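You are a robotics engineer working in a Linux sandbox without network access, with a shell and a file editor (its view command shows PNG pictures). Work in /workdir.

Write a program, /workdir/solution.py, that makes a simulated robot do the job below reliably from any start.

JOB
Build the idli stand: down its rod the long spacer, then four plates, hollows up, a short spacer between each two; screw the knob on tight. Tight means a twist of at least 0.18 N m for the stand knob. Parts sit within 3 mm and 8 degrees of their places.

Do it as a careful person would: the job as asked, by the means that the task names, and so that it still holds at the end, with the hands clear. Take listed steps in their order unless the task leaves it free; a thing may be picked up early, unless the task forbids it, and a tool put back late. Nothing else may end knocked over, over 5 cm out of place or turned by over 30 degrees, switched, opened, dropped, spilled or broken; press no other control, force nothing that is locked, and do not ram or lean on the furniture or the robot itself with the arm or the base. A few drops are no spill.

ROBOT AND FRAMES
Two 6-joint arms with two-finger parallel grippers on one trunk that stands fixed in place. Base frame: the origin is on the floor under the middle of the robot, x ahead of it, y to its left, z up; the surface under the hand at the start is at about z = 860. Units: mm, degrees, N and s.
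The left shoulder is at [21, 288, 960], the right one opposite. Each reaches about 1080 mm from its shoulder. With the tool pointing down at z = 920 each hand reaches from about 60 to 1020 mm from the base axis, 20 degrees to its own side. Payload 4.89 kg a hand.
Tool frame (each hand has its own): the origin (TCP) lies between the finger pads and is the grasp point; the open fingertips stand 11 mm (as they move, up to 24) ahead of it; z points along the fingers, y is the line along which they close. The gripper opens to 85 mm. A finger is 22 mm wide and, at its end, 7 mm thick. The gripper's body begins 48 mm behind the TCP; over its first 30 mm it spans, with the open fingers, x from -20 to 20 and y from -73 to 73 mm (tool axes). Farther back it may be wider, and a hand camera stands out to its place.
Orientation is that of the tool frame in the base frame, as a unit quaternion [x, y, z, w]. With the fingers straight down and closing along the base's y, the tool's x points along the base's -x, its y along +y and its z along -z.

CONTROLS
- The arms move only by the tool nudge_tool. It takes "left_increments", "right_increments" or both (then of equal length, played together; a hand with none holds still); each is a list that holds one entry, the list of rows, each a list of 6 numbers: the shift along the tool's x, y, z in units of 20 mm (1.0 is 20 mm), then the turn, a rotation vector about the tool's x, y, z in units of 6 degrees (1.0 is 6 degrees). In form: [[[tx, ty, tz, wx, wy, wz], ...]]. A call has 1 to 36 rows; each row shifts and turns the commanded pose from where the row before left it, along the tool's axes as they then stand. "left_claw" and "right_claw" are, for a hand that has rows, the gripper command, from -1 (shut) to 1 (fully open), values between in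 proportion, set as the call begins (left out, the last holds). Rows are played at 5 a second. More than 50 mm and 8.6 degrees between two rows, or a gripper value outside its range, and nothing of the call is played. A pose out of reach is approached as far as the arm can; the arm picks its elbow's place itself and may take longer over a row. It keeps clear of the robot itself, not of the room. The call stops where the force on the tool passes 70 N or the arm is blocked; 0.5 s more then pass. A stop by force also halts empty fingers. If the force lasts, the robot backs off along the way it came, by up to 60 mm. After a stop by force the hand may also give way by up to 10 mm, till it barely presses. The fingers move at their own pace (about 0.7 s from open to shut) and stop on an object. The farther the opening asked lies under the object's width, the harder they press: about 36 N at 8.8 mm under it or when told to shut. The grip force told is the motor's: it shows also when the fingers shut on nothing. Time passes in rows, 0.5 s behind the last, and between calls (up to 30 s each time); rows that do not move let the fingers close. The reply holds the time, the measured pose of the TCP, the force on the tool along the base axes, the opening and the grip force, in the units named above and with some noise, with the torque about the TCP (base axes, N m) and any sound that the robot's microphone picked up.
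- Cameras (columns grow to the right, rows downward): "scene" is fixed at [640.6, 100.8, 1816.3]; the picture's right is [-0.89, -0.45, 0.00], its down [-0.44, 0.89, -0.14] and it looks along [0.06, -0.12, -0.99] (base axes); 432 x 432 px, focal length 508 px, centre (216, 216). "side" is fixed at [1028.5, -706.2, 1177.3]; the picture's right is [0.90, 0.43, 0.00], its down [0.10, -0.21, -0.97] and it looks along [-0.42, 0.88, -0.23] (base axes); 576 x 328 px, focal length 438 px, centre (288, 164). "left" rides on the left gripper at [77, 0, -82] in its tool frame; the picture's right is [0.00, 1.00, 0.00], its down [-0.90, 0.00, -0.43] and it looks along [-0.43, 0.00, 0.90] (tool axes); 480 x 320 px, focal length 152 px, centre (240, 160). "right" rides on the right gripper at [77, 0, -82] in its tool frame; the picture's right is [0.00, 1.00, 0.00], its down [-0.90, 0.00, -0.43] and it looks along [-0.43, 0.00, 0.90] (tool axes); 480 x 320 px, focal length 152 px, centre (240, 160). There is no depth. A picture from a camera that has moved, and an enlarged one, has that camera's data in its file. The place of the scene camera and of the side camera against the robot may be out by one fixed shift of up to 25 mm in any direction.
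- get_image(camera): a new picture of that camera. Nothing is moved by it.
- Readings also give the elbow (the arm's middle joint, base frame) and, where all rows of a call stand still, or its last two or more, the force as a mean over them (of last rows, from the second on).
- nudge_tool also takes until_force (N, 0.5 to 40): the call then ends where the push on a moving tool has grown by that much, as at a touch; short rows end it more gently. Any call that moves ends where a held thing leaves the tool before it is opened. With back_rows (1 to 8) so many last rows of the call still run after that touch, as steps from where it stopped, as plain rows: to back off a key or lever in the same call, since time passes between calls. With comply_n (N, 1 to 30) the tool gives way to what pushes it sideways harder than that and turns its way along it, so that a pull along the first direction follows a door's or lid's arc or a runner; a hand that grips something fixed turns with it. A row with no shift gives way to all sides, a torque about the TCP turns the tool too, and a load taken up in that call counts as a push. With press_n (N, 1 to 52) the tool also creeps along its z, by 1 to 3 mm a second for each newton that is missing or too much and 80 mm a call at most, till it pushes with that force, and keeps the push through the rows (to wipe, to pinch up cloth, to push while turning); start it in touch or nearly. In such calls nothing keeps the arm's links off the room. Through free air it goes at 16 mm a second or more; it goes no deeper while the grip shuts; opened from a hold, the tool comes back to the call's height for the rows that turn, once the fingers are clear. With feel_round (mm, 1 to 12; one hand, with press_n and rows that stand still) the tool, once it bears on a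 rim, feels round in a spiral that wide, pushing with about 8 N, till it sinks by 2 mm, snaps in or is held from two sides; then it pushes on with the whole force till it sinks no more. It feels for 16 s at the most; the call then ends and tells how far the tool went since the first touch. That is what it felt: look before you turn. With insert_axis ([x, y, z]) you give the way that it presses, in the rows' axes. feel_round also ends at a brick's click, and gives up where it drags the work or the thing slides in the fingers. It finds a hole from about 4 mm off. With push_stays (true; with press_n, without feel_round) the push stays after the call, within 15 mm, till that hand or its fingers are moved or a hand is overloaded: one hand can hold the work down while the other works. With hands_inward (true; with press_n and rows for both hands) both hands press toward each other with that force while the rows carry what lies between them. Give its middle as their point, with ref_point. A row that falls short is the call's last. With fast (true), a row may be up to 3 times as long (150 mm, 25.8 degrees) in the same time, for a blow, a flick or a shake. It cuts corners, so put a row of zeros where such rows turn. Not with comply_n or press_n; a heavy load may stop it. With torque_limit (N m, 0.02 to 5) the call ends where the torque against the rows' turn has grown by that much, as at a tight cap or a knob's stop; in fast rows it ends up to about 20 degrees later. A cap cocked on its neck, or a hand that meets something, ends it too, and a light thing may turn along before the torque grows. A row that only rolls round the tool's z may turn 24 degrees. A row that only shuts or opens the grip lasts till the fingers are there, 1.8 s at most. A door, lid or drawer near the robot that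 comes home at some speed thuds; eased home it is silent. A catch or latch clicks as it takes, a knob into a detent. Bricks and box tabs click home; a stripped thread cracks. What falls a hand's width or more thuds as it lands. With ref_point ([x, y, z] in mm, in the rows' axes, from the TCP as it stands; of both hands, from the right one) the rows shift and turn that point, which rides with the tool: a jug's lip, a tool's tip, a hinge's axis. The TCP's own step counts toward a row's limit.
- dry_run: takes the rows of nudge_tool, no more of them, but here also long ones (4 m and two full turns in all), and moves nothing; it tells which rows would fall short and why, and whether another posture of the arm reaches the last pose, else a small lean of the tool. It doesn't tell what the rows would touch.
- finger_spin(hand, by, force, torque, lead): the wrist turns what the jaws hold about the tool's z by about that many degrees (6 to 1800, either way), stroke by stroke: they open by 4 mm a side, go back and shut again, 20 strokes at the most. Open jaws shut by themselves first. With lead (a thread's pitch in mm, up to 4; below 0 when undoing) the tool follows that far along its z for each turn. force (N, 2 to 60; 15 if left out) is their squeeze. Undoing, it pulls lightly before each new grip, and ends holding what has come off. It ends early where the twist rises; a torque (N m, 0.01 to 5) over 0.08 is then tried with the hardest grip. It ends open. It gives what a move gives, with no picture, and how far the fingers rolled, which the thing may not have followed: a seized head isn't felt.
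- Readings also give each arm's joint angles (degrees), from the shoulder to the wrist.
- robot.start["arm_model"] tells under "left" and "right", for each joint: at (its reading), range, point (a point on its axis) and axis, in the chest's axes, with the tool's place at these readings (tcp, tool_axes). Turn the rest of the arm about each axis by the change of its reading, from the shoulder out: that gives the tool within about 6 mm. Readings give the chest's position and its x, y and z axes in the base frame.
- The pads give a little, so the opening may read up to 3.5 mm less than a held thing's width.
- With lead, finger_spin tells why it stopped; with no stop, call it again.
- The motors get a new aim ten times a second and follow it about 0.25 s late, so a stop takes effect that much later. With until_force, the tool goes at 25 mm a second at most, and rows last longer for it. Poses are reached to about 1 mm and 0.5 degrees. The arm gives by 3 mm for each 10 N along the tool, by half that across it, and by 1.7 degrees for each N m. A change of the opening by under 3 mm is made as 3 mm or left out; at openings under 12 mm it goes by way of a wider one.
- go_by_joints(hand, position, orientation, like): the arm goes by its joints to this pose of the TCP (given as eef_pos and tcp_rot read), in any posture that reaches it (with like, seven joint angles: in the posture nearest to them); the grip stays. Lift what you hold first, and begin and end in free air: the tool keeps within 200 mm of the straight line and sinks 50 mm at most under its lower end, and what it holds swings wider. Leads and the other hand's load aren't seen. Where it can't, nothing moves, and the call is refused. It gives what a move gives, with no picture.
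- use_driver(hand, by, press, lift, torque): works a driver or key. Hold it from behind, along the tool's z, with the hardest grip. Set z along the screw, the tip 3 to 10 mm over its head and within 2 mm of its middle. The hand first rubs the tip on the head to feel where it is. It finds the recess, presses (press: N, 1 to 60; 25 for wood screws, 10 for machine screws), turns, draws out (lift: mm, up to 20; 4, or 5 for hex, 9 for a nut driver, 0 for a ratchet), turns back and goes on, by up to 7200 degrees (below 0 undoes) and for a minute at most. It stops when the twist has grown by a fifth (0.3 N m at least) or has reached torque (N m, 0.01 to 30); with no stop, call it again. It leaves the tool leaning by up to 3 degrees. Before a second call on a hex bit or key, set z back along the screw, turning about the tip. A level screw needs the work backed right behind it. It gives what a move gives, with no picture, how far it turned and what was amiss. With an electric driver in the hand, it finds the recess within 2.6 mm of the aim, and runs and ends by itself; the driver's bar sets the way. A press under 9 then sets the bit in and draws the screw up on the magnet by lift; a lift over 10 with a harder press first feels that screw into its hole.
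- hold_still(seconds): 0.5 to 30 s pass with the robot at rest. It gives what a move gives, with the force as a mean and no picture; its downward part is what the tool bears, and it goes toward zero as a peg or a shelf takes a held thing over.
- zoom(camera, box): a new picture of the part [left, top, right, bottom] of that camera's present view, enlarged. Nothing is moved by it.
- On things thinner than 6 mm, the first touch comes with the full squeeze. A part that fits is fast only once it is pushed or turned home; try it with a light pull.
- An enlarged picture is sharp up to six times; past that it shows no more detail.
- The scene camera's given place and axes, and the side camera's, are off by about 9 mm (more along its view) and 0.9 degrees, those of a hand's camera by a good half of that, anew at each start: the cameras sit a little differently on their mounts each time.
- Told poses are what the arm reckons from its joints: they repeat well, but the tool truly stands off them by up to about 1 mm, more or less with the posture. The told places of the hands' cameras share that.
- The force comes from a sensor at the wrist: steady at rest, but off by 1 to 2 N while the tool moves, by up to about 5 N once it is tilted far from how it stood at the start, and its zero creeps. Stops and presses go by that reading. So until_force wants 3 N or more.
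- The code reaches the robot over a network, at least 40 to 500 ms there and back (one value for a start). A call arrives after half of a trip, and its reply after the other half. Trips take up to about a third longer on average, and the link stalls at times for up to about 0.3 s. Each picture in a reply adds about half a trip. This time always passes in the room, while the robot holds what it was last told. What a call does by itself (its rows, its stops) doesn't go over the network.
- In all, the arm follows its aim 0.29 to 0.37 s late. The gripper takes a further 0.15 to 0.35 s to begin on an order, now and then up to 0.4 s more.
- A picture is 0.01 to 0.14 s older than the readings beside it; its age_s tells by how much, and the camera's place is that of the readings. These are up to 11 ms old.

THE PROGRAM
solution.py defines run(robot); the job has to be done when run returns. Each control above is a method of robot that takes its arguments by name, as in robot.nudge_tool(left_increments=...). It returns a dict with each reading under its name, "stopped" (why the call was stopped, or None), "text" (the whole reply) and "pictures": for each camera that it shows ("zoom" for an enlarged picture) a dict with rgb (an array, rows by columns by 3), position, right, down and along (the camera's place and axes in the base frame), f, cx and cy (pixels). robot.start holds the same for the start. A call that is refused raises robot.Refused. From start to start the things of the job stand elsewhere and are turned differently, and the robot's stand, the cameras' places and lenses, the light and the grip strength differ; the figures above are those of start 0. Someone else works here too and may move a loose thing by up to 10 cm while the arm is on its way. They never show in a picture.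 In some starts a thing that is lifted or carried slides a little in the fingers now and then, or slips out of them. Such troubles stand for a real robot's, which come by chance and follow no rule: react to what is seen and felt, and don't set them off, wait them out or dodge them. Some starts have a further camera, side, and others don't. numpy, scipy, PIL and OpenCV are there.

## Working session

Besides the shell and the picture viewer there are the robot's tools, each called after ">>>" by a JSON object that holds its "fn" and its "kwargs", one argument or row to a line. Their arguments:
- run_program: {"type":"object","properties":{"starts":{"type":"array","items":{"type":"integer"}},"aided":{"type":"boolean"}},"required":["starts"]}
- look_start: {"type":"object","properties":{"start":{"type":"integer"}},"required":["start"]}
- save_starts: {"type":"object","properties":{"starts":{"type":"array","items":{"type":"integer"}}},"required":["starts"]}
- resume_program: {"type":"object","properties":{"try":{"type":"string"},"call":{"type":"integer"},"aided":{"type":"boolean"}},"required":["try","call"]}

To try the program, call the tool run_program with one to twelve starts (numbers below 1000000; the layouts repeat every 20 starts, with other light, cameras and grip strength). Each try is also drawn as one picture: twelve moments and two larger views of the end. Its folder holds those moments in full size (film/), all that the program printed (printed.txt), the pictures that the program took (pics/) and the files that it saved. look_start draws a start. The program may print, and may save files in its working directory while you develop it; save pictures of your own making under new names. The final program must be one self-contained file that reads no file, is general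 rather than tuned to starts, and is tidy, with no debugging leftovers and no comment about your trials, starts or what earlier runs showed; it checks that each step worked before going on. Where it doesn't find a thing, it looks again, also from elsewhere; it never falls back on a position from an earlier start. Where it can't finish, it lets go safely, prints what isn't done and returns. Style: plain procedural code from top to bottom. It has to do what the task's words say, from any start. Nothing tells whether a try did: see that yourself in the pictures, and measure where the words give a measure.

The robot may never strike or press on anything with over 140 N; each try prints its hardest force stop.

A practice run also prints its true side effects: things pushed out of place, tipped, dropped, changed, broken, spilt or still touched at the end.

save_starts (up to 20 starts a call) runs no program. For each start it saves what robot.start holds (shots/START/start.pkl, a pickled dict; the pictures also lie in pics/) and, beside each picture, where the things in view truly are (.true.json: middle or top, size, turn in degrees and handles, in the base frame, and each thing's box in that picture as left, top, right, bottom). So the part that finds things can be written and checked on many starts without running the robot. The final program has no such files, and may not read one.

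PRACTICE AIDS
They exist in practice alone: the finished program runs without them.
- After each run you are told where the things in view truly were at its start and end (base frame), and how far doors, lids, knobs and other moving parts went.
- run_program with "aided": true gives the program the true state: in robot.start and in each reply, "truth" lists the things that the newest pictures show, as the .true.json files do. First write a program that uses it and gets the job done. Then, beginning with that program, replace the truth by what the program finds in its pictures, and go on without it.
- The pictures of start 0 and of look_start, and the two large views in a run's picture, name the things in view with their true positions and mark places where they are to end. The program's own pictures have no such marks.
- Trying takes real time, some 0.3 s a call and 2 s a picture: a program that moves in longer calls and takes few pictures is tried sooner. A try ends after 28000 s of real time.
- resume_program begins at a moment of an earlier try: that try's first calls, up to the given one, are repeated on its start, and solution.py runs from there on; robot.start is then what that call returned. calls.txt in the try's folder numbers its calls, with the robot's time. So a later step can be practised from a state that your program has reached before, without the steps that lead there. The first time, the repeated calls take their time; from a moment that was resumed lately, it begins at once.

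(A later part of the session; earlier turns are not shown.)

```bash
cd /workdir && cat src/f_act.py
```

```text
# ---------------------------------------------------------------- handling the parts

def holds(arm):
    """Whether the part that a hand took is still between its fingers."""
    return arm.load is not None and reading(arm, "opening") > 9


def feel(arm, goal, force=5.0):
    """Goes to a pose slowly and stops at a touch. Returns how far short of it the hand ends."""
    move(arm, goal, step=5, until_force=force)
    return np.linalg.norm((arm.pose - goal)[:3])


def let_go(job, arm, gap):
    """Opens the fingers round a part and takes the hand away."""
    set_jaws(arm, gap)
    arm.load = None
    feel(arm, shifted(arm.pose, way_in(job, arm.pose)), 10)
    move(arm, overhead(job, arm.pose))


def reach_round(job, part, grip):
    """Checks that a part is still there and brings the open fingers round it. Returns whether they got there."""
    arm, size = grip.arm, SIZES[part.kind]
    hover = shifted(grip.pose, grip.way)
    travel(job, arm, overhead(job, hover))
    set_jaws(arm, grip.gap + 12)
    job.blocked = all(feel(arm, hover, 8) > 5 for _ in range(2))
    picture = close_up(arm, part.middle + (size.half - 3) * part.axis, 55)
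    seen = fit_near([picture], size.shape, part.middle, (5, 5, 0), part.axis)
    if job.blocked or seen.fit < 0.55:
        return False
    grip.pose, part.middle = shifted(grip.pose, seen.middle - part.middle), seen.middle
    set_jaws(arm, grip.gap)
    move(arm, shifted(grip.pose, 0.85 * grip.way))
    back = grip.way / np.linalg.norm(grip.way)
    short = feel(arm, grip.pose)
    if short > 1.5:
        move(arm, shifted(arm.pose, 1.5 * back))
        set_jaws(arm, grip.width + 3)
        short = feel(arm, grip.pose)
    if short > 0.7:
        move(arm, shifted(arm.pose, 0.7 * back))
    job.blocked = short > 6
    return not job.blocked


def pick_up(job, part, grip):
    """Takes a part and lifts it. Returns whether the hand holds it."""
    arm = grip.arm
    job.parts = [other for other in job.parts if other is not part]
    if reach_round(job, part, grip):
        set_jaws(arm, 0)
        grip.pose = arm.pose
        arm.load = SimpleNamespace(kind=part.kind, grip=grip, point=arm.axes.T @ (part.middle - arm.pose[:3]))
    if not holds(arm):
        job.doubt += 2
        let_go(job, arm, max(grip.gap, reading(arm, "opening")))
        return False
    overlap = SIZES["plate"].radius + reach_of(part) + 6 - apart(part.middle + grip.way, job.rod)
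    if overlap > 0 and part.middle[2] < top_deck(job)[2] - 20:
        outward = (part.middle + grip.way - job.rod) * [1, 1, 0] / apart(part.middle + grip.way, job.rod)
        grip.way = overlap * outward + (grip.way if grip.way[0] else 4 * UP)
    feel(arm, shifted(grip.pose, grip.way), 10)
    move(arm, overhead(job, arm.pose), CARRY)
    return holds(arm)


def set_down(job, arm, put=None):
    """Sets what a hand still holds down by touch: as planned, or else back where it was taken."""
    if holds(arm):
        put = put or arm.load.grip
        fly(job, arm, overhead(job, shifted(put.pose, put.way)), CARRY)
        for shift in (put.way, 3 * UP, -8 * UP):
            for _ in range(2):
                short = feel(arm, shifted(put.pose, shift), 4) if holds(arm) else 0
                if short < 18:
                    break
            if short > 2 and shift is not put.way:
                break
        let_go(job, arm, put.gap)
    arm.load = None


def track_down(job, kind, spot):
    """Looks for a part where it should be; if it isn't there, or the hand met something, for everything."""
    if not inspect(job, spot, kind) or job.blocked:
        take_stock(job)


def shift_part(job, part):
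    """Sets a part that can't be used as it lies, or else one in its way, on a free spot, turned toward upright."""
    for other in sorted(job.parts, key=lambda other: apart(other.middle, part.middle)):
        plan = plan_shift(job, other) if apart(other.middle, part.middle) < reach_of(other) + 100 else None
        if plan is not None:
            pick, put, spot = plan
            taken = pick_up(job, other, pick)
            set_down(job, put.arm, put)
            track_down(job, other.kind, spot if taken else other.middle)
            return
    raise GiveUp(f"the {part.kind} lies where no hand can take it")


def in_hand(arm):
    """The mouth of the held part's bore in the tool frame; None if the part is gone or sits askew."""
    if not holds(arm):
        return None
    kind, size = arm.load.kind, SIZES[arm.load.kind]
    place, axes = measured(arm)
    due = place + axes @ arm.load.point
    picture = close_up(arm, due + (size.half - 5) * UP, 50)
    seen = fit_near([picture], size.shape, due, (4, 4, 12))
    if kind == "plate":
        seen = refine([close_up(arm, due, 170)], kind, seen.middle, UP, may_tilt=True)
    if seen.fit < 0.4 or apart(seen.middle, due) > 3 or lean_of(seen) > 3.5:
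        return None
    return axes.T @ (seen.middle + size.mouth * seen.axis - place)


def sight_rod(job, arm, poses):
    """Corrects the rod's place by what the hand's own camera sees from some poses. Returns whether it is there."""
    shape, mark = ("hub", top_deck(job)) if arm.load.kind == "knob" else ("rod", job.rod)
    pictures = []
    for pose in poses:
        fly(job, arm, pose, CARRY)
        if not holds(arm):
            return False
        pictures.append(close_up(arm, job.rod, 45))
    seen = fit_near(pictures, shape, mark, (15, 15, 0))
    job.blocked = seen.fit < 0.5
    if not job.blocked:
        job.rod = job.rod + seen.middle - mark
    return not job.blocked


def lower_on_rod(arm, seat_z):
    """Lowers the hand to a height, and gives way to the side where the part catches. Returns how far short it ends."""
    free = reading(arm, "force")
    for _ in range(10):
        feel(arm, np.r_[arm.pose[:2], seat_z - 7, arm.pose[3:]], 4)
        short = arm.pose[2] - seat_z
        if short < 3.5 or not holds(arm):
            break
        push = (reading(arm, "force") - free)[:2]
        move(arm, shifted(arm.pose, np.r_[0.5 * push / max(np.linalg.norm(push), 0.5), 1.5]))
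    return short


def is_seated(job, kind):
    """Whether a part shows on top of the stack, in its place."""
    size, seat = SIZES[kind], seat_of(job, kind)
    pictures = look_round(job, seat + size.half * UP, 60)
    seen = fit_near(pictures, size.shape, seat, (6, 6, 17))
    if seen.fit < 0.5 or not -3.5 < seen.middle[2] - seat[2] < 2.2:
        return False
    job.rod = np.r_[seen.middle[:2], job.rod[2]]
    return True


def thread(job, kind, put):
    """Lowers the spacer or plate in a hand down the rod. Returns whether it has left the hand there."""
    arm = put.arm
    for _ in range(3):
        mouth = in_hand(arm) if sight_rod(job, arm, sighting_poses(job, kind, put.pose)) else None
        if mouth is None:
            break
        above = pose_with(mouth, job.rod + 15 * UP, *put.pose[3:])
        if not fly(job, arm, above, CARRY) and holds(arm):
            break
        depth = job.rod[2] - seat_of(job, kind)[2] - SIZES[kind].mouth
        if not holds(arm) or lower_on_rod(arm, above[2] - 15 - depth) < depth - 10 or not holds(arm):
            set_jaws(arm, put.gap)
            arm.load = None
            feel(arm, shifted(arm.pose, -50 * arm.axes[:, 2]), 8)
            return True
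    return False


def twist(arm, angle, step, **options):
    """Turns the upright tool clockwise, as seen from above. Returns why it stopped early, or None."""
    count = int(np.ceil(angle / step))
    stopped = play(arm, [[0, 0, 0, 0, 0, angle / count / 6]] * count, **options)
    place, arm.axes = measured(arm)
    heading = np.degrees(np.arctan2(arm.axes[1, 0], arm.axes[0, 0]))
    arm.pose = np.r_[place, arm.pose[3] - (arm.pose[3] - heading + 10) % 360 + 10, 0]
    return stopped


def regrip(arm, pose):
    """Lets go of the knob on the rod, goes to a pose and shuts the fingers again. Returns the idle torque reading."""
    set_jaws(arm, KNOB_GAP)
    move(arm, shifted(arm.pose, 8 * UP))
    move(arm, shifted(pose, 4 * UP))
    move(arm, pose)
    idle = reading(arm, "wrist_torque")[2]
    set_jaws(arm, 0)
    return idle


def tighten(arm, idle):
    """Turns the seated knob on in small steps. Returns the twist that it took in two steps running.
    The hand presses down so that the foot stays put, about as hard as it can without sliding down the knob."""
    height, press, twists = arm.pose[2], 17.0, [0.0]
    while len(twists) < 45 and min(twists[-2:]) < TIGHT:
        twist(arm, 4, 2, press_n=press, push_stays=True)
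        twists.append(abs(reading(arm, "wrist_torque")[2] - idle))
        press = min(press + 0.5, 30)
        if arm.pose[2] < height - 4:
            regrip(arm, np.r_[arm.pose[:2], height, arm.pose[3:]])
            press -= 4
    return np.minimum(twists[1:], twists[:-1]).max()


def screw_on(job, arm):
    """Runs the knob in a hand down the thread and tightens it. Returns whether it has left the hand there."""
    first, last = stroke_range(arm, job.rod + 95 * UP)
    sightings = [np.r_[job.rod + 95 * UP, heading, 0] for heading in (first - 180, first)]
    mouth = in_hand(arm) if sight_rod(job, arm, sightings) else None
    if mouth is None:
        return False
    seated = pose_with(KNOB_HOLD, seat_of(job, "knob"), first, 0)
    on_tip = job.rod[2] - 3 + mouth[2]
    move(arm, np.r_[seated[:2], on_tip + 15, first, 0], CARRY)
    if not holds(arm) or lower_on_rod(arm, on_tip - 1.5) > 3.5:
        return False
    idle = []
    for _ in range(14):
        stopped = holds(arm) and twist(arm, arm.pose[3] - last, 15, press_n=10, torque_limit=0.12)
        height = np.clip(arm.pose[2] - seated[2], 0, 6)
        idle.append(regrip(arm, shifted(seated, height * UP)))
        if not holds(arm) or stopped and height < 3:
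            break
    job.twist = tighten(arm, np.mean(idle)) if holds(arm) else 0.0
    let_go(job, arm, KNOB_GAP)
    return True


def put_on(job, kind):
    """Gets the next part onto the rod, whatever befalls it on the way."""
    job.doubt = 0
    for _ in range(20):
        part = next_part(job, kind)
        plan = None
        if lean_of(part) < 8:
            plan = plan_screwing(job, part) if kind == "knob" else plan_threading(job, part)
        if plan is None:
            shift_part(job, part)
            job.doubt += 0.7
            continue
        pick, put = plan
        if pick_up(job, part, pick):
            left_there = screw_on(job, pick.arm) if kind == "knob" else thread(job, kind, put)
            if left_there and is_seated(job, kind):
                return
        set_down(job, pick.arm)
        track_down(job, kind, part.middle)
        if missing(job, kind) and is_seated(job, kind):
            return
    raise GiveUp(f"the {kind} could not be put on")


def run(robot):
    job = SimpleNamespace(arms=[make_arm(robot, "left"), make_arm(robot, "right")], counter=COUNTER, rod=None,
                          parts=[], done=[], blocked=False, twist=0.0, doubt=0, chance=np.random.default_rng(0))
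    try:
        find_board(job)
        for kind in ORDER:
            put_on(job, kind)
            job.done.append(kind)
        if job.twist < TIGHT - 0.07:
            raise GiveUp("the knob could not be turned tight")
        print(f"The stand is built; its knob took a twist of {job.twist:.2f} N m.")
    except (GiveUp, robot.Refused) as trouble:
        print(f"Not finished: {trouble}. Still to be put on: {', '.join(ORDER[len(job.done):]) or 'nothing'}.")
    for arm in job.arms:
        set_down(job, arm)
        fly(job, arm, arm.rest)
```

```bash
cd /workdir && cat src/head.txt src/a_base.py src/b_map.py
```

```text
"""Builds the idli stand: long spacer, four plates with short spacers between them, and the knob screwed on tight.

The hand cameras are calibrated on the counter's speckles and survey it. Each part is found by fitting its edges,
set upright if it isn't, taken, checked in the hand, and lowered down the rod by touch. A part that has moved or
slipped is looked for again.
"""
from functools import lru_cache
from itertools import product
from types import SimpleNamespace

import cv2
import numpy as np
from scipy import ndimage
from scipy.optimize import least_squares
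from scipy.spatial.transform import Rotation

# Lengths are in mm, angles in degrees, forces in N.
UP = np.array([0.0, 0.0, 1.0])
COUNTER = 860.0  # rough height of the counter; the cameras measure it
BOARD = 8.0  # thickness of the parts board
FOOT, ROD = 12.0, 153.0  # heights of the foot's top and of the rod's tip over the stand's underside
TRAVEL = 225.0  # height of the TCP over the counter at which a hand clears the rod
CARRY = 15.0  # step per row with a part in the hand
SPAN = 820  # how far to each side of the board's middle the counter is searched
TIGHT = 0.3  # N m: the 0.18 asked, up to 0.05 for the friction that the hand's press adds, and a margin

ORDER = ["long spacer"] + ["plate", "short spacer"] * 3 + ["plate", "knob"]
SMALL = ("long spacer", "short spacer", "knob")
# half: half the height; radius: the largest; width: where it is gripped; mouth: the bore's lower end, from the middle;
# shape: what the camera sees of it close by; grip, tilt: the lowest finger corner, from the middle, and the tool's tilt
SIZES = {
    "long spacer": SimpleNamespace(half=13, radius=8, width=16, mouth=-13, shape="long spacer", grip=0, tilt=50),
    "short spacer": SimpleNamespace(half=7, radius=8, width=16, mouth=-7, shape="short spacer", grip=-5.5, tilt=45),
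    "plate": SimpleNamespace(half=12, radius=69, width=18, mouth=-4, shape="hub", grip=1, tilt=45),
    "knob": SimpleNamespace(half=14, radius=14.5, width=29, mouth=-14, shape="knob"),
}


class GiveUp(Exception):
    """A step can't be finished."""


# ---------------------------------------------------------------- arms
# A pose is [x, y, z, heading, tilt]: the fingers lean by tilt from straight down toward heading.
# With a positive tilt the hand camera rides on top. Headings aren't wrapped: they stand for the wrist's winding.

def direction(heading, tilt=90.0):
    """Unit vector that leans by tilt from straight up toward heading."""
    heading, tilt = np.radians([heading, tilt])
    return np.array([np.sin(tilt) * np.cos(heading), np.sin(tilt) * np.sin(heading), np.cos(tilt)])


def tool_axes(heading, tilt):
    return np.column_stack([direction(heading, 90 - tilt), direction(heading - 90), direction(heading, 180 - tilt)])


def pose_with(point, at, heading, tilt):
    """The pose that brings a point of the tool frame to a place."""
    return np.r_[at - tool_axes(heading, tilt) @ point, heading, tilt]


def shifted(pose, shift):
    return pose + np.r_[shift, 0, 0]


def apart(first, second):
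    """The distance between places, as seen from above."""
    return np.hypot(*(first - second)[..., :2].T)


def make_arm(robot, name):
    start = robot.start
    side = -1 if name == "left" else 1
    arm = SimpleNamespace(robot=robot, name=name, side=side, reply=start, lens=np.zeros(6), counter=None, load=None)
    arm.base = np.array(start["chest position"]) + start["arm_model"][name]["point"][0]
    place, arm.axes = measured(arm)
    heading = np.degrees(np.arctan2(arm.axes[1, 0], arm.axes[0, 0]))
    arm.pose = np.r_[place, side * (side * heading % 360), 0.0]
    arm.rest = np.r_[arm.base + [340, -30 * side, 240], 90.0 * side, 0.0]
    camera = start["pictures"][name]
    arm.mount = dict(camera, position=arm.axes.T @ (camera["position"] - place),
                     **{key: arm.axes.T @ camera[key] for key in ("right", "down", "along")})
    return arm


def reading(arm, key):
    return np.array(arm.reply[f"{arm.name}_{key}"], float)


def measured(arm):
    return reading(arm, "eef_pos"), Rotation.from_quat(reading(arm, "tcp_rot")).as_matrix()


def arm_balls(arm, pose):
    """Balls (x, y, z, radius) that enclose the wrist and the forearm at a pose.
    None where the joints don't reach the pose, or where the other hand is parked."""
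    axes = tool_axes(*pose[3:])
    wrist = pose[:3] - 242 * axes[:, 2]
    away, parked = wrist - arm.base, arm.rest[:3] * [1, -1, 1]
    if np.hypot(*away[:2]) < 220 or min(apart(wrist, parked), apart(pose[:3], parked)) < 210:
        return None
    swing = np.degrees(np.arctan2(away[1], away[0]) - arm.side * np.arcsin(134 / np.hypot(*away[:2])))
    outward = direction(swing - 90 * arm.side)
    link = -arm.side * np.cross(axes[:, 2], outward)
    link /= np.linalg.norm(link)
    roll = arm.side * np.degrees(np.arctan2(np.cross(-link, axes[:, 0]) @ axes[:, 2], -link @ axes[:, 0]))
    wound = 180 - arm.side * (pose[3] - swing)
    end = wrist - 100 * link + 134 * outward
    span = np.linalg.norm(end - arm.base)
    if not 220 < span < 806 or abs(roll) > 165 or abs(roll - wound) > 90 or abs(axes[:, 2] @ outward) > 0.9:
        return None
    back = (arm.base - end) / span
    cosine = (span ** 2 + 392 ** 2 - 425 ** 2) / (2 * span * 392)
    to_elbow = cosine * back + np.sqrt(1 - cosine ** 2) * arm.side * np.cross(back, outward)
    middles = [wrist - 50 * link, end - 134 * outward, end - 67 * outward]
    return np.c_[middles + [end + step * to_elbow for step in (0, 70, 140, 210, 280)], [52, 55, 62, 75, 65, 60, 60, 60]]


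def reaches(arm, pose):
    return arm_balls(arm, pose) is not None


def between(start, end, step=40.0, turn=8.0):
    """Evenly spaced poses that lead from one pose to another."""
    gap = end - start
    count = int(np.ceil(max(np.linalg.norm(gap[:3]) / step, np.hypot(*gap[3:]) / turn, 1)))
    return start + np.outer(np.arange(1, count + 1) / count, gap)


def play(arm, rows, **options):
    arm.reply = arm.robot.nudge_tool(**{f"{arm.name}_increments": [np.asarray(rows, float).tolist()]}, **options)
    return arm.reply["stopped"]


def move(arm, goal, step=40.0, **options):
    """Goes straight to a pose. Returns why the arm stopped early, or None."""
    for _ in range(6):
        start, poses, rows = arm.pose, between(arm.pose, goal, step), []
        for pose in poses[:35]:
            twist = Rotation.from_matrix(arm.axes.T @ tool_axes(*pose[3:])).as_rotvec(degrees=True)
            twist *= 8.5 / max(np.linalg.norm(twist), 8.5)
            rows.append(np.r_[arm.axes.T @ (pose - arm.pose)[:3] / 20, twist / 6])
            arm.pose, arm.axes = pose, arm.axes @ Rotation.from_rotvec(twist, degrees=True).as_matrix()
        stopped = play(arm, rows + [np.zeros(6)], **options)
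        place, axes = measured(arm)
        way = arm.pose - start
        if stopped:
            swing = Rotation.from_matrix(tool_axes(*start[3:]).T @ axes).magnitude()
            if np.linalg.norm(way[:3]) > np.hypot(*way[3:]):
                share = (place - start[:3]) @ way[:3] / (way[:3] @ way[:3])
            else:
                share = np.degrees(swing) / max(np.hypot(*way[3:]), 1)
            arm.pose = start + np.clip(share, 0, 1) * way
            arm.axes = tool_axes(*arm.pose[3:])
        # Each pose is reached with some scatter, so the commanded pose is followed through a filter.
        error = place - arm.pose[:3]
        twist = Rotation.from_matrix(arm.axes.T @ axes).as_rotvec()
        arm.pose = shifted(arm.pose, error * (1.0 if np.linalg.norm(error) > 2 else 0.2))
        arm.axes = arm.axes @ Rotation.from_rotvec(twist * (1.0 if np.linalg.norm(twist) > 0.03 else 0.2)).as_matrix()
        if stopped or len(poses) <= 35:
            break
    return stopped


def set_jaws(arm, opening):
    """Opens or shuts the fingers and returns the opening that they reach."""
    play(arm, np.zeros((6, 6)), **{f"{arm.name}_claw": opening / 42.5 - 1})
    return float(reading(arm, "opening"))


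def overhead(job, pose):
    """A pose, raised to travel height if it is lower."""
    return np.r_[pose[:2], max(pose[2], job.counter + TRAVEL), pose[3:]]


def fly(job, arm, goal, step=40.0):
    """Takes a hand up, over everything and down to a pose. Returns whether it got there."""
    start, end = overhead(job, arm.pose), overhead(job, goal)
    route = [start, end, goal]
    if not all(reaches(arm, pose) for pose in between(start, end)):
        route[1:1] = [np.r_[arm.rest[:3], arm.side * np.clip(arm.side * pose[3], 0, 310), 0] for pose in (start, end)]
    for pose in route:
        if np.abs(pose - arm.pose).max() > 1.5 and move(arm, pose, step):
            break
    return np.linalg.norm((goal - arm.pose)[:3]) < 4


def travel(job, arm, goal, step=40.0):
    """Flies a hand to a pose, with the other arm out of the way."""
    for other in job.arms:
        if other is not arm and np.linalg.norm((other.pose - other.rest)[:3]) > 30:
            fly(job, other, other.rest)
    fly(job, arm, goal, step)


# ---------------------------------------------------------------- pictures

def with_lens(picture, lens):
    """A picture's camera data, put right by a small shift (mm) and turn (degrees) in its own axes."""
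    axes = Rotation.from_matrix(np.column_stack([picture[key] for key in ("right", "down", "along")]))
    right, down, along = (axes * Rotation.from_rotvec(lens[3:6], degrees=True)).as_matrix().T
    return dict(picture, position=picture["position"] + axes.apply(lens[:3]), right=right, down=down, along=along)


def project(picture, points):
    offset = points - picture["position"]
    scale = picture["f"] / np.maximum(offset @ picture["along"], 1)
    return np.stack([picture["cx"] + scale * (offset @ picture["right"]),
                     picture["cy"] + scale * (offset @ picture["down"])], -1)


def on_level(picture, pixels, z):
    """Where the rays through some pixels meet a level plane."""
    slopes = (pixels - [picture["cx"], picture["cy"]]) / picture["f"]
    rays = picture["along"] + slopes @ np.array([picture["right"], picture["down"]])
    return picture["position"] + rays * (z - picture["position"][2]) / rays[..., 2:]


def sample(image, pixels):
    """An image's values at rows and columns of pixel places; zero outside of it."""
    return cv2.remap(image, (pixels - 0.5).astype(np.float32), None, cv2.INTER_LINEAR)


def take(arm, box=None):
    """A picture of a hand's camera, whole or enlarged, placed by the hand's own reading."""
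    if box is None:
        picture = arm.robot.get_image(camera=arm.name)["pictures"][arm.name]
    else:
        picture = arm.robot.zoom(camera=arm.name, box=[int(edge) for edge in box])["pictures"]["zoom"]
    offset = sum(picture[key] * (arm.mount[key] @ arm.mount["position"]) for key in ("right", "down", "along"))
    return with_lens(dict(picture, position=reading(arm, "eef_pos") + offset), arm.lens)


def close_up(arm, point, height):
    """An enlarged picture that spans at least so many mm around a point."""
    place, axes = measured(arm)
    camera = with_lens(arm.mount, arm.lens)
    point = axes.T @ (point - place)
    size = np.array(camera["rgb"].shape[1::-1])
    share = height * camera["f"] / ((point - camera["position"]) @ camera["along"]) / size[1]
    half = size * np.clip(share, 1 / 6, 2 / 3) / 2
    middle = np.clip(project(camera, point), half, size - half)
    return take(arm, np.r_[middle - half, middle + half])


def viewing_pose(job, arm, target, heading, tilt):
    """The pose at travel height whose camera sees a target clear of the fingers."""
    forward = tool_axes(heading, tilt)[:, 2]
    pose = pose_with(arm.mount["position"], target, heading, tilt)
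    return shifted(pose, forward * (job.counter + TRAVEL - pose[2]) / forward[2])


def overlook(job, arm, target, heading, tilt):
    """A whole picture of a target's surroundings, from as near to the viewing pose as the arm gets."""
    handy = np.r_[arm.base[0] + 450, arm.base[1], job.counter + TRAVEL, 90 * arm.side, 0]
    poses = between(viewing_pose(job, arm, target, heading, tilt), handy, 10, 3)
    travel(job, arm, next(pose for pose in poses if reaches(arm, pose)))
    return take(arm)


def look_round(job, target, height):
    """Close-ups of a target from three directions that the stand leaves open."""
    options = []
    for arm in job.arms:
        for heading, tilt in product(arm.side * np.arange(40, 360, 20), (35, 20, 0, -20, -35)):
            pose = viewing_pose(job, arm, target, heading, tilt)
            sight = -tool_axes(heading, tilt)[:, 2]
            ray = target + np.outer(np.arange(0, 200, 10), sight)
            hidden = job.rod is not None and stacked(job) and np.any(
                (apart(ray, job.rod) < 76) & (ray[:, 2] > job.rod[2] - ROD + 36) & (ray[:, 2] < top_deck(job)[2] + 5))
            if reaches(arm, pose) and not hidden and abs(pose[1] - job.middle[1]) < SPAN:
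                options.append((arm, pose, sight))
    nearest = min(job.arms, key=lambda arm: np.linalg.norm(target - arm.base))
    chosen = []

    def worth(option):
        arm, pose, sight = option
        novelty = min([np.linalg.norm(sight - other[2]) for other in chosen] + [0.6])
        return novelty + 0.2 * (arm is nearest) + pose[4] / 300 - abs(pose[3] - 60 * arm.side) / 1500

    for _ in range(min(3, len(options))):
        chosen.append(max(options, key=worth))
    pictures = []
    for arm, pose, _ in sorted(chosen, key=lambda option: (option[0].side, abs(option[1][3] - option[0].pose[3]))):
        travel(job, arm, pose)
        pictures.append(close_up(arm, target, height))
    return pictures


# ---------------------------------------------------------------- the counter

def blur(image, sigma):
    return cv2.GaussianBlur(image, (0, 0), sigma)


def log_colours(picture):
    return np.log(picture["rgb"].astype(np.float32) + 8)


def blueness(picture):
    """Close to 1 where a picture shows the blue board, else close to 0."""
    colours = blur(log_colours(picture), 0.6)
    return np.clip((colours[..., 2] - colours[..., 0] - 0.25) / 0.2, 0, 1)


def level_grid(job, step, z):
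    x, y = np.meshgrid(np.arange(-560, 280, step), np.arange(-SPAN, SPAN, step))
    return np.stack([job.middle[0] + x, job.middle[1] + y, np.full(x.shape, z)], -1)


def grain(picture, grid):
    """The fine pattern that a picture shows on a level grid; zero on the board and out of view."""
    pixels = project(picture, grid)
    step = grid[0, 1, 0] - grid[0, 0, 0]
    seen = (sample(1 - blueness(picture), pixels) > 0.9) & ((pixels[..., 1] - picture["cy"]) / picture["f"] < 0.75)
    grey = sample(log_colours(picture).mean(2), pixels) * seen
    fine, coarse = (blur(grey, mm / step) / (blur(np.float32(seen), mm / step) + 1e-6) for mm in (1.3, 5))
    return (fine - coarse) * seen


def tie_points(job, pictures, reach):
    """Pixels of the same speckles of the counter in each two pictures."""
    grid = level_grid(job, 1.5, job.counter)
    grains = [grain(picture, grid) for picture in pictures]
    half, wide = 11, 11 + reach
    ties = []
    for i, j in zip(*np.triu_indices(len(pictures), 1)):
        pairs = []
        for row in range(wide, grid.shape[0] - wide, 20):
            for column in range(wide, grid.shape[1] - wide, 20):
                patch = grains[i][row - half:row + half + 1, column - half:column + half + 1]
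                field = grains[j][row - wide:row + wide + 1, column - wide:column + wide + 1]
                if not (patch.all() and field.all()):
                    continue
                fit = cv2.matchTemplate(field, patch, cv2.TM_CCOEFF_NORMED)
                v, u = np.unravel_index(fit.argmax(), fit.shape)
                if fit[v, u] > 0.8 and 0 < min(u, v) and max(u, v) < 2 * reach:
                    shift = [at - reach + (c - a) / (4 * b - 2 * a - 2 * c + 1e-9)
                             for at, (a, b, c) in ((u, fit[v, u - 1:u + 2]), (v, fit[v - 1:v + 2, u]))]
                    pairs.append([grid[row, column], grid[row, column] + 1.5 * np.r_[shift, 0]])
        if len(pairs) > 4:
            here, there = np.swapaxes(pairs, 0, 1)
            ties.append((i, j, project(pictures[i], here), project(pictures[j], there)))
    return ties


def calibrate(job, arm, pictures):
    """Finds how a hand's camera sits on its mount, and the counter's height, from the counter's speckles."""
    def misfit(guess):
        placed = [with_lens(picture, guess) for picture in pictures]
        return np.concatenate([(on_level(placed[i], here, guess[6]) - on_level(placed[j], there, guess[6])).ravel()
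                               for i, j, here, there in ties])

    guess = np.r_[np.zeros(6), job.counter]
    for reach, loss in ((12, "soft_l1"), (3, "cauchy")):
        ties = tie_points(job, [with_lens(picture, guess) for picture in pictures], reach)
        if len(ties) < 3:
            raise GiveUp(f"the {arm.name} camera could not be calibrated")
        guess = least_squares(misfit, guess, loss=loss, f_scale=0.3).x
    arm.lens, arm.counter = guess[:6], guess[6]


def mark_bare(job, pictures):
    """Notes in each picture where it shows bare board, or bare counter: speckles that two more pictures share."""
    grid = level_grid(job, 2.0, job.counter)
    grains = [grain(picture, grid) for picture in pictures]
    powers = [blur(pattern ** 2, 2.2) for pattern in grains]
    for picture, pattern, power in zip(pictures, grains, powers):
        likeness = np.sort([2 * blur(pattern * other, 2.2) / (power + strength + 2e-4)
                            for other, strength in zip(grains, powers) if other is not pattern], 0)[-2]
        rows, columns = np.indices(picture["rgb"].shape[:2]) + 0.5
        places = on_level(picture, np.dstack([columns, rows]), job.counter)
        counter = sample(np.clip((likeness - 0.6) / 0.25, 0, 1), (places - grid[0, 0])[..., :2] / 2 + 0.5)
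        bare = np.maximum(counter, blueness(picture))
        picture["bare"] = np.dstack([bare, np.maximum(bare, rows < picture["cy"] + 0.05 * picture["f"])])


def see_through(pictures, points):
    """How many pictures see bare surface behind some points, and how many have them in view."""
    return np.moveaxis(sum(sample(picture["bare"], project(picture, points)) for picture in pictures), -1, 0)


def trace_board(job, pictures):
    """Finds the blue board's outline in some pictures. Returns whether it is there."""
    grid = level_grid(job, 2.0, job.counter + BOARD)
    votes = sum(sample(blueness(picture), project(picture, grid)) for picture in pictures)
    blue = ndimage.binary_opening(votes > max(0.7, 0.2 * len(pictures)), iterations=2)
    patches = ndimage.label(ndimage.binary_dilation(blue, iterations=20))[0] * blue  # the plates cut the blue apart
    areas = np.bincount(patches.ravel(), minlength=2)[1:] * 4
    if areas.max() < 30000:
        return False
    outline = cv2.minAreaRect(np.float32(grid[patches == areas.argmax() + 1][:, :2]))
    job.board = SimpleNamespace(middle=np.array(outline[0]), half=np.array(outline[1]) / 2,
                                axes=np.array([direction(outline[2])[:2], direction(outline[2] + 90)[:2]]))
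    return True


def off_board(job, points):
    """How far points lie outside the board's outline; below zero inside."""
    return (np.abs((points[..., :2] - job.board.middle) @ job.board.axes.T) - job.board.half).max(-1)


def floor_at(job, points, margin=0.0):
    return job.counter + BOARD * (off_board(job, points) < margin)


def find_board(job):
    for x, y in ((700, 100), (700, 400), (450, 200), (900, 200)):
        pictures = [overlook(job, arm, np.r_[x, -y * arm.side, job.counter], 60 * arm.side, 30) for arm in job.arms]
        job.middle = np.array([x + 150.0, 0.0])
        if trace_board(job, pictures):
            job.middle = job.board.middle
            return
    raise GiveUp("the parts board was not found")


def round_patches(job, pictures, heights, inner, outer):
    """Places where the surface is hidden out to the inner radius and bare from the outer one on, clearest first."""
    radii = 2 * np.hypot(*np.mgrid[-45:46, -45:46])
    core, rim = np.float32(radii <= inner), np.float32((radii >= outer) & (radii <= outer + 7))
    scores = []
    for height in heights:
        grid = level_grid(job, 2.0, height)
        bare, seen = see_through(pictures, grid)
        scores.append(cv2.filter2D((seen - bare) / (seen + 0.3), -1, core / core.sum() - rim / rim.sum()))
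    score = blur(np.max(scores, 0), 1.5)
    peaks = (score == ndimage.maximum_filter(score, int(outer))) & (score > 0.25)
    peaks &= (grid[..., 0] > job.front - 5) & (np.abs(grid[..., 1] - job.middle[1]) < SPAN - 30)
    return grid[peaks][np.argsort(-score[peaks])]


def trace_front(job, pictures):
    """Finds the counter's front edge."""
    grid = level_grid(job, 5.0, job.counter)
    bare_share = (see_through(pictures, grid)[0] > 2).mean(0)
    job.front = grid[0, np.argmax(bare_share > 0.13), 0]


def map_clutter(job, pictures):
    """Columns (x, y, radius, bottom, top) that enclose all that isn't a known part, as far as the pictures bound it."""
    cells = level_grid(job, 12.0, job.counter)
    blocked = cells[..., 0] > job.front + 40
    for middle, radius in [(part.middle, reach_of(part)) for part in job.parts] + [(job.rod, 69)]:
        blocked &= np.hypot(*(cells - middle).T[:2]).T > radius + 12
    tops = cells[..., 2].copy()
    for height in range(12, 220, 10):
        blocked &= see_through(pictures, cells + height * UP)[0] < 1.2
        tops[blocked] = job.counter + height + 5
    job.clutter = np.dstack([cells[..., :2], np.full(tops.shape, 10.0), cells[..., 2], tops])[tops > job.counter]
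```

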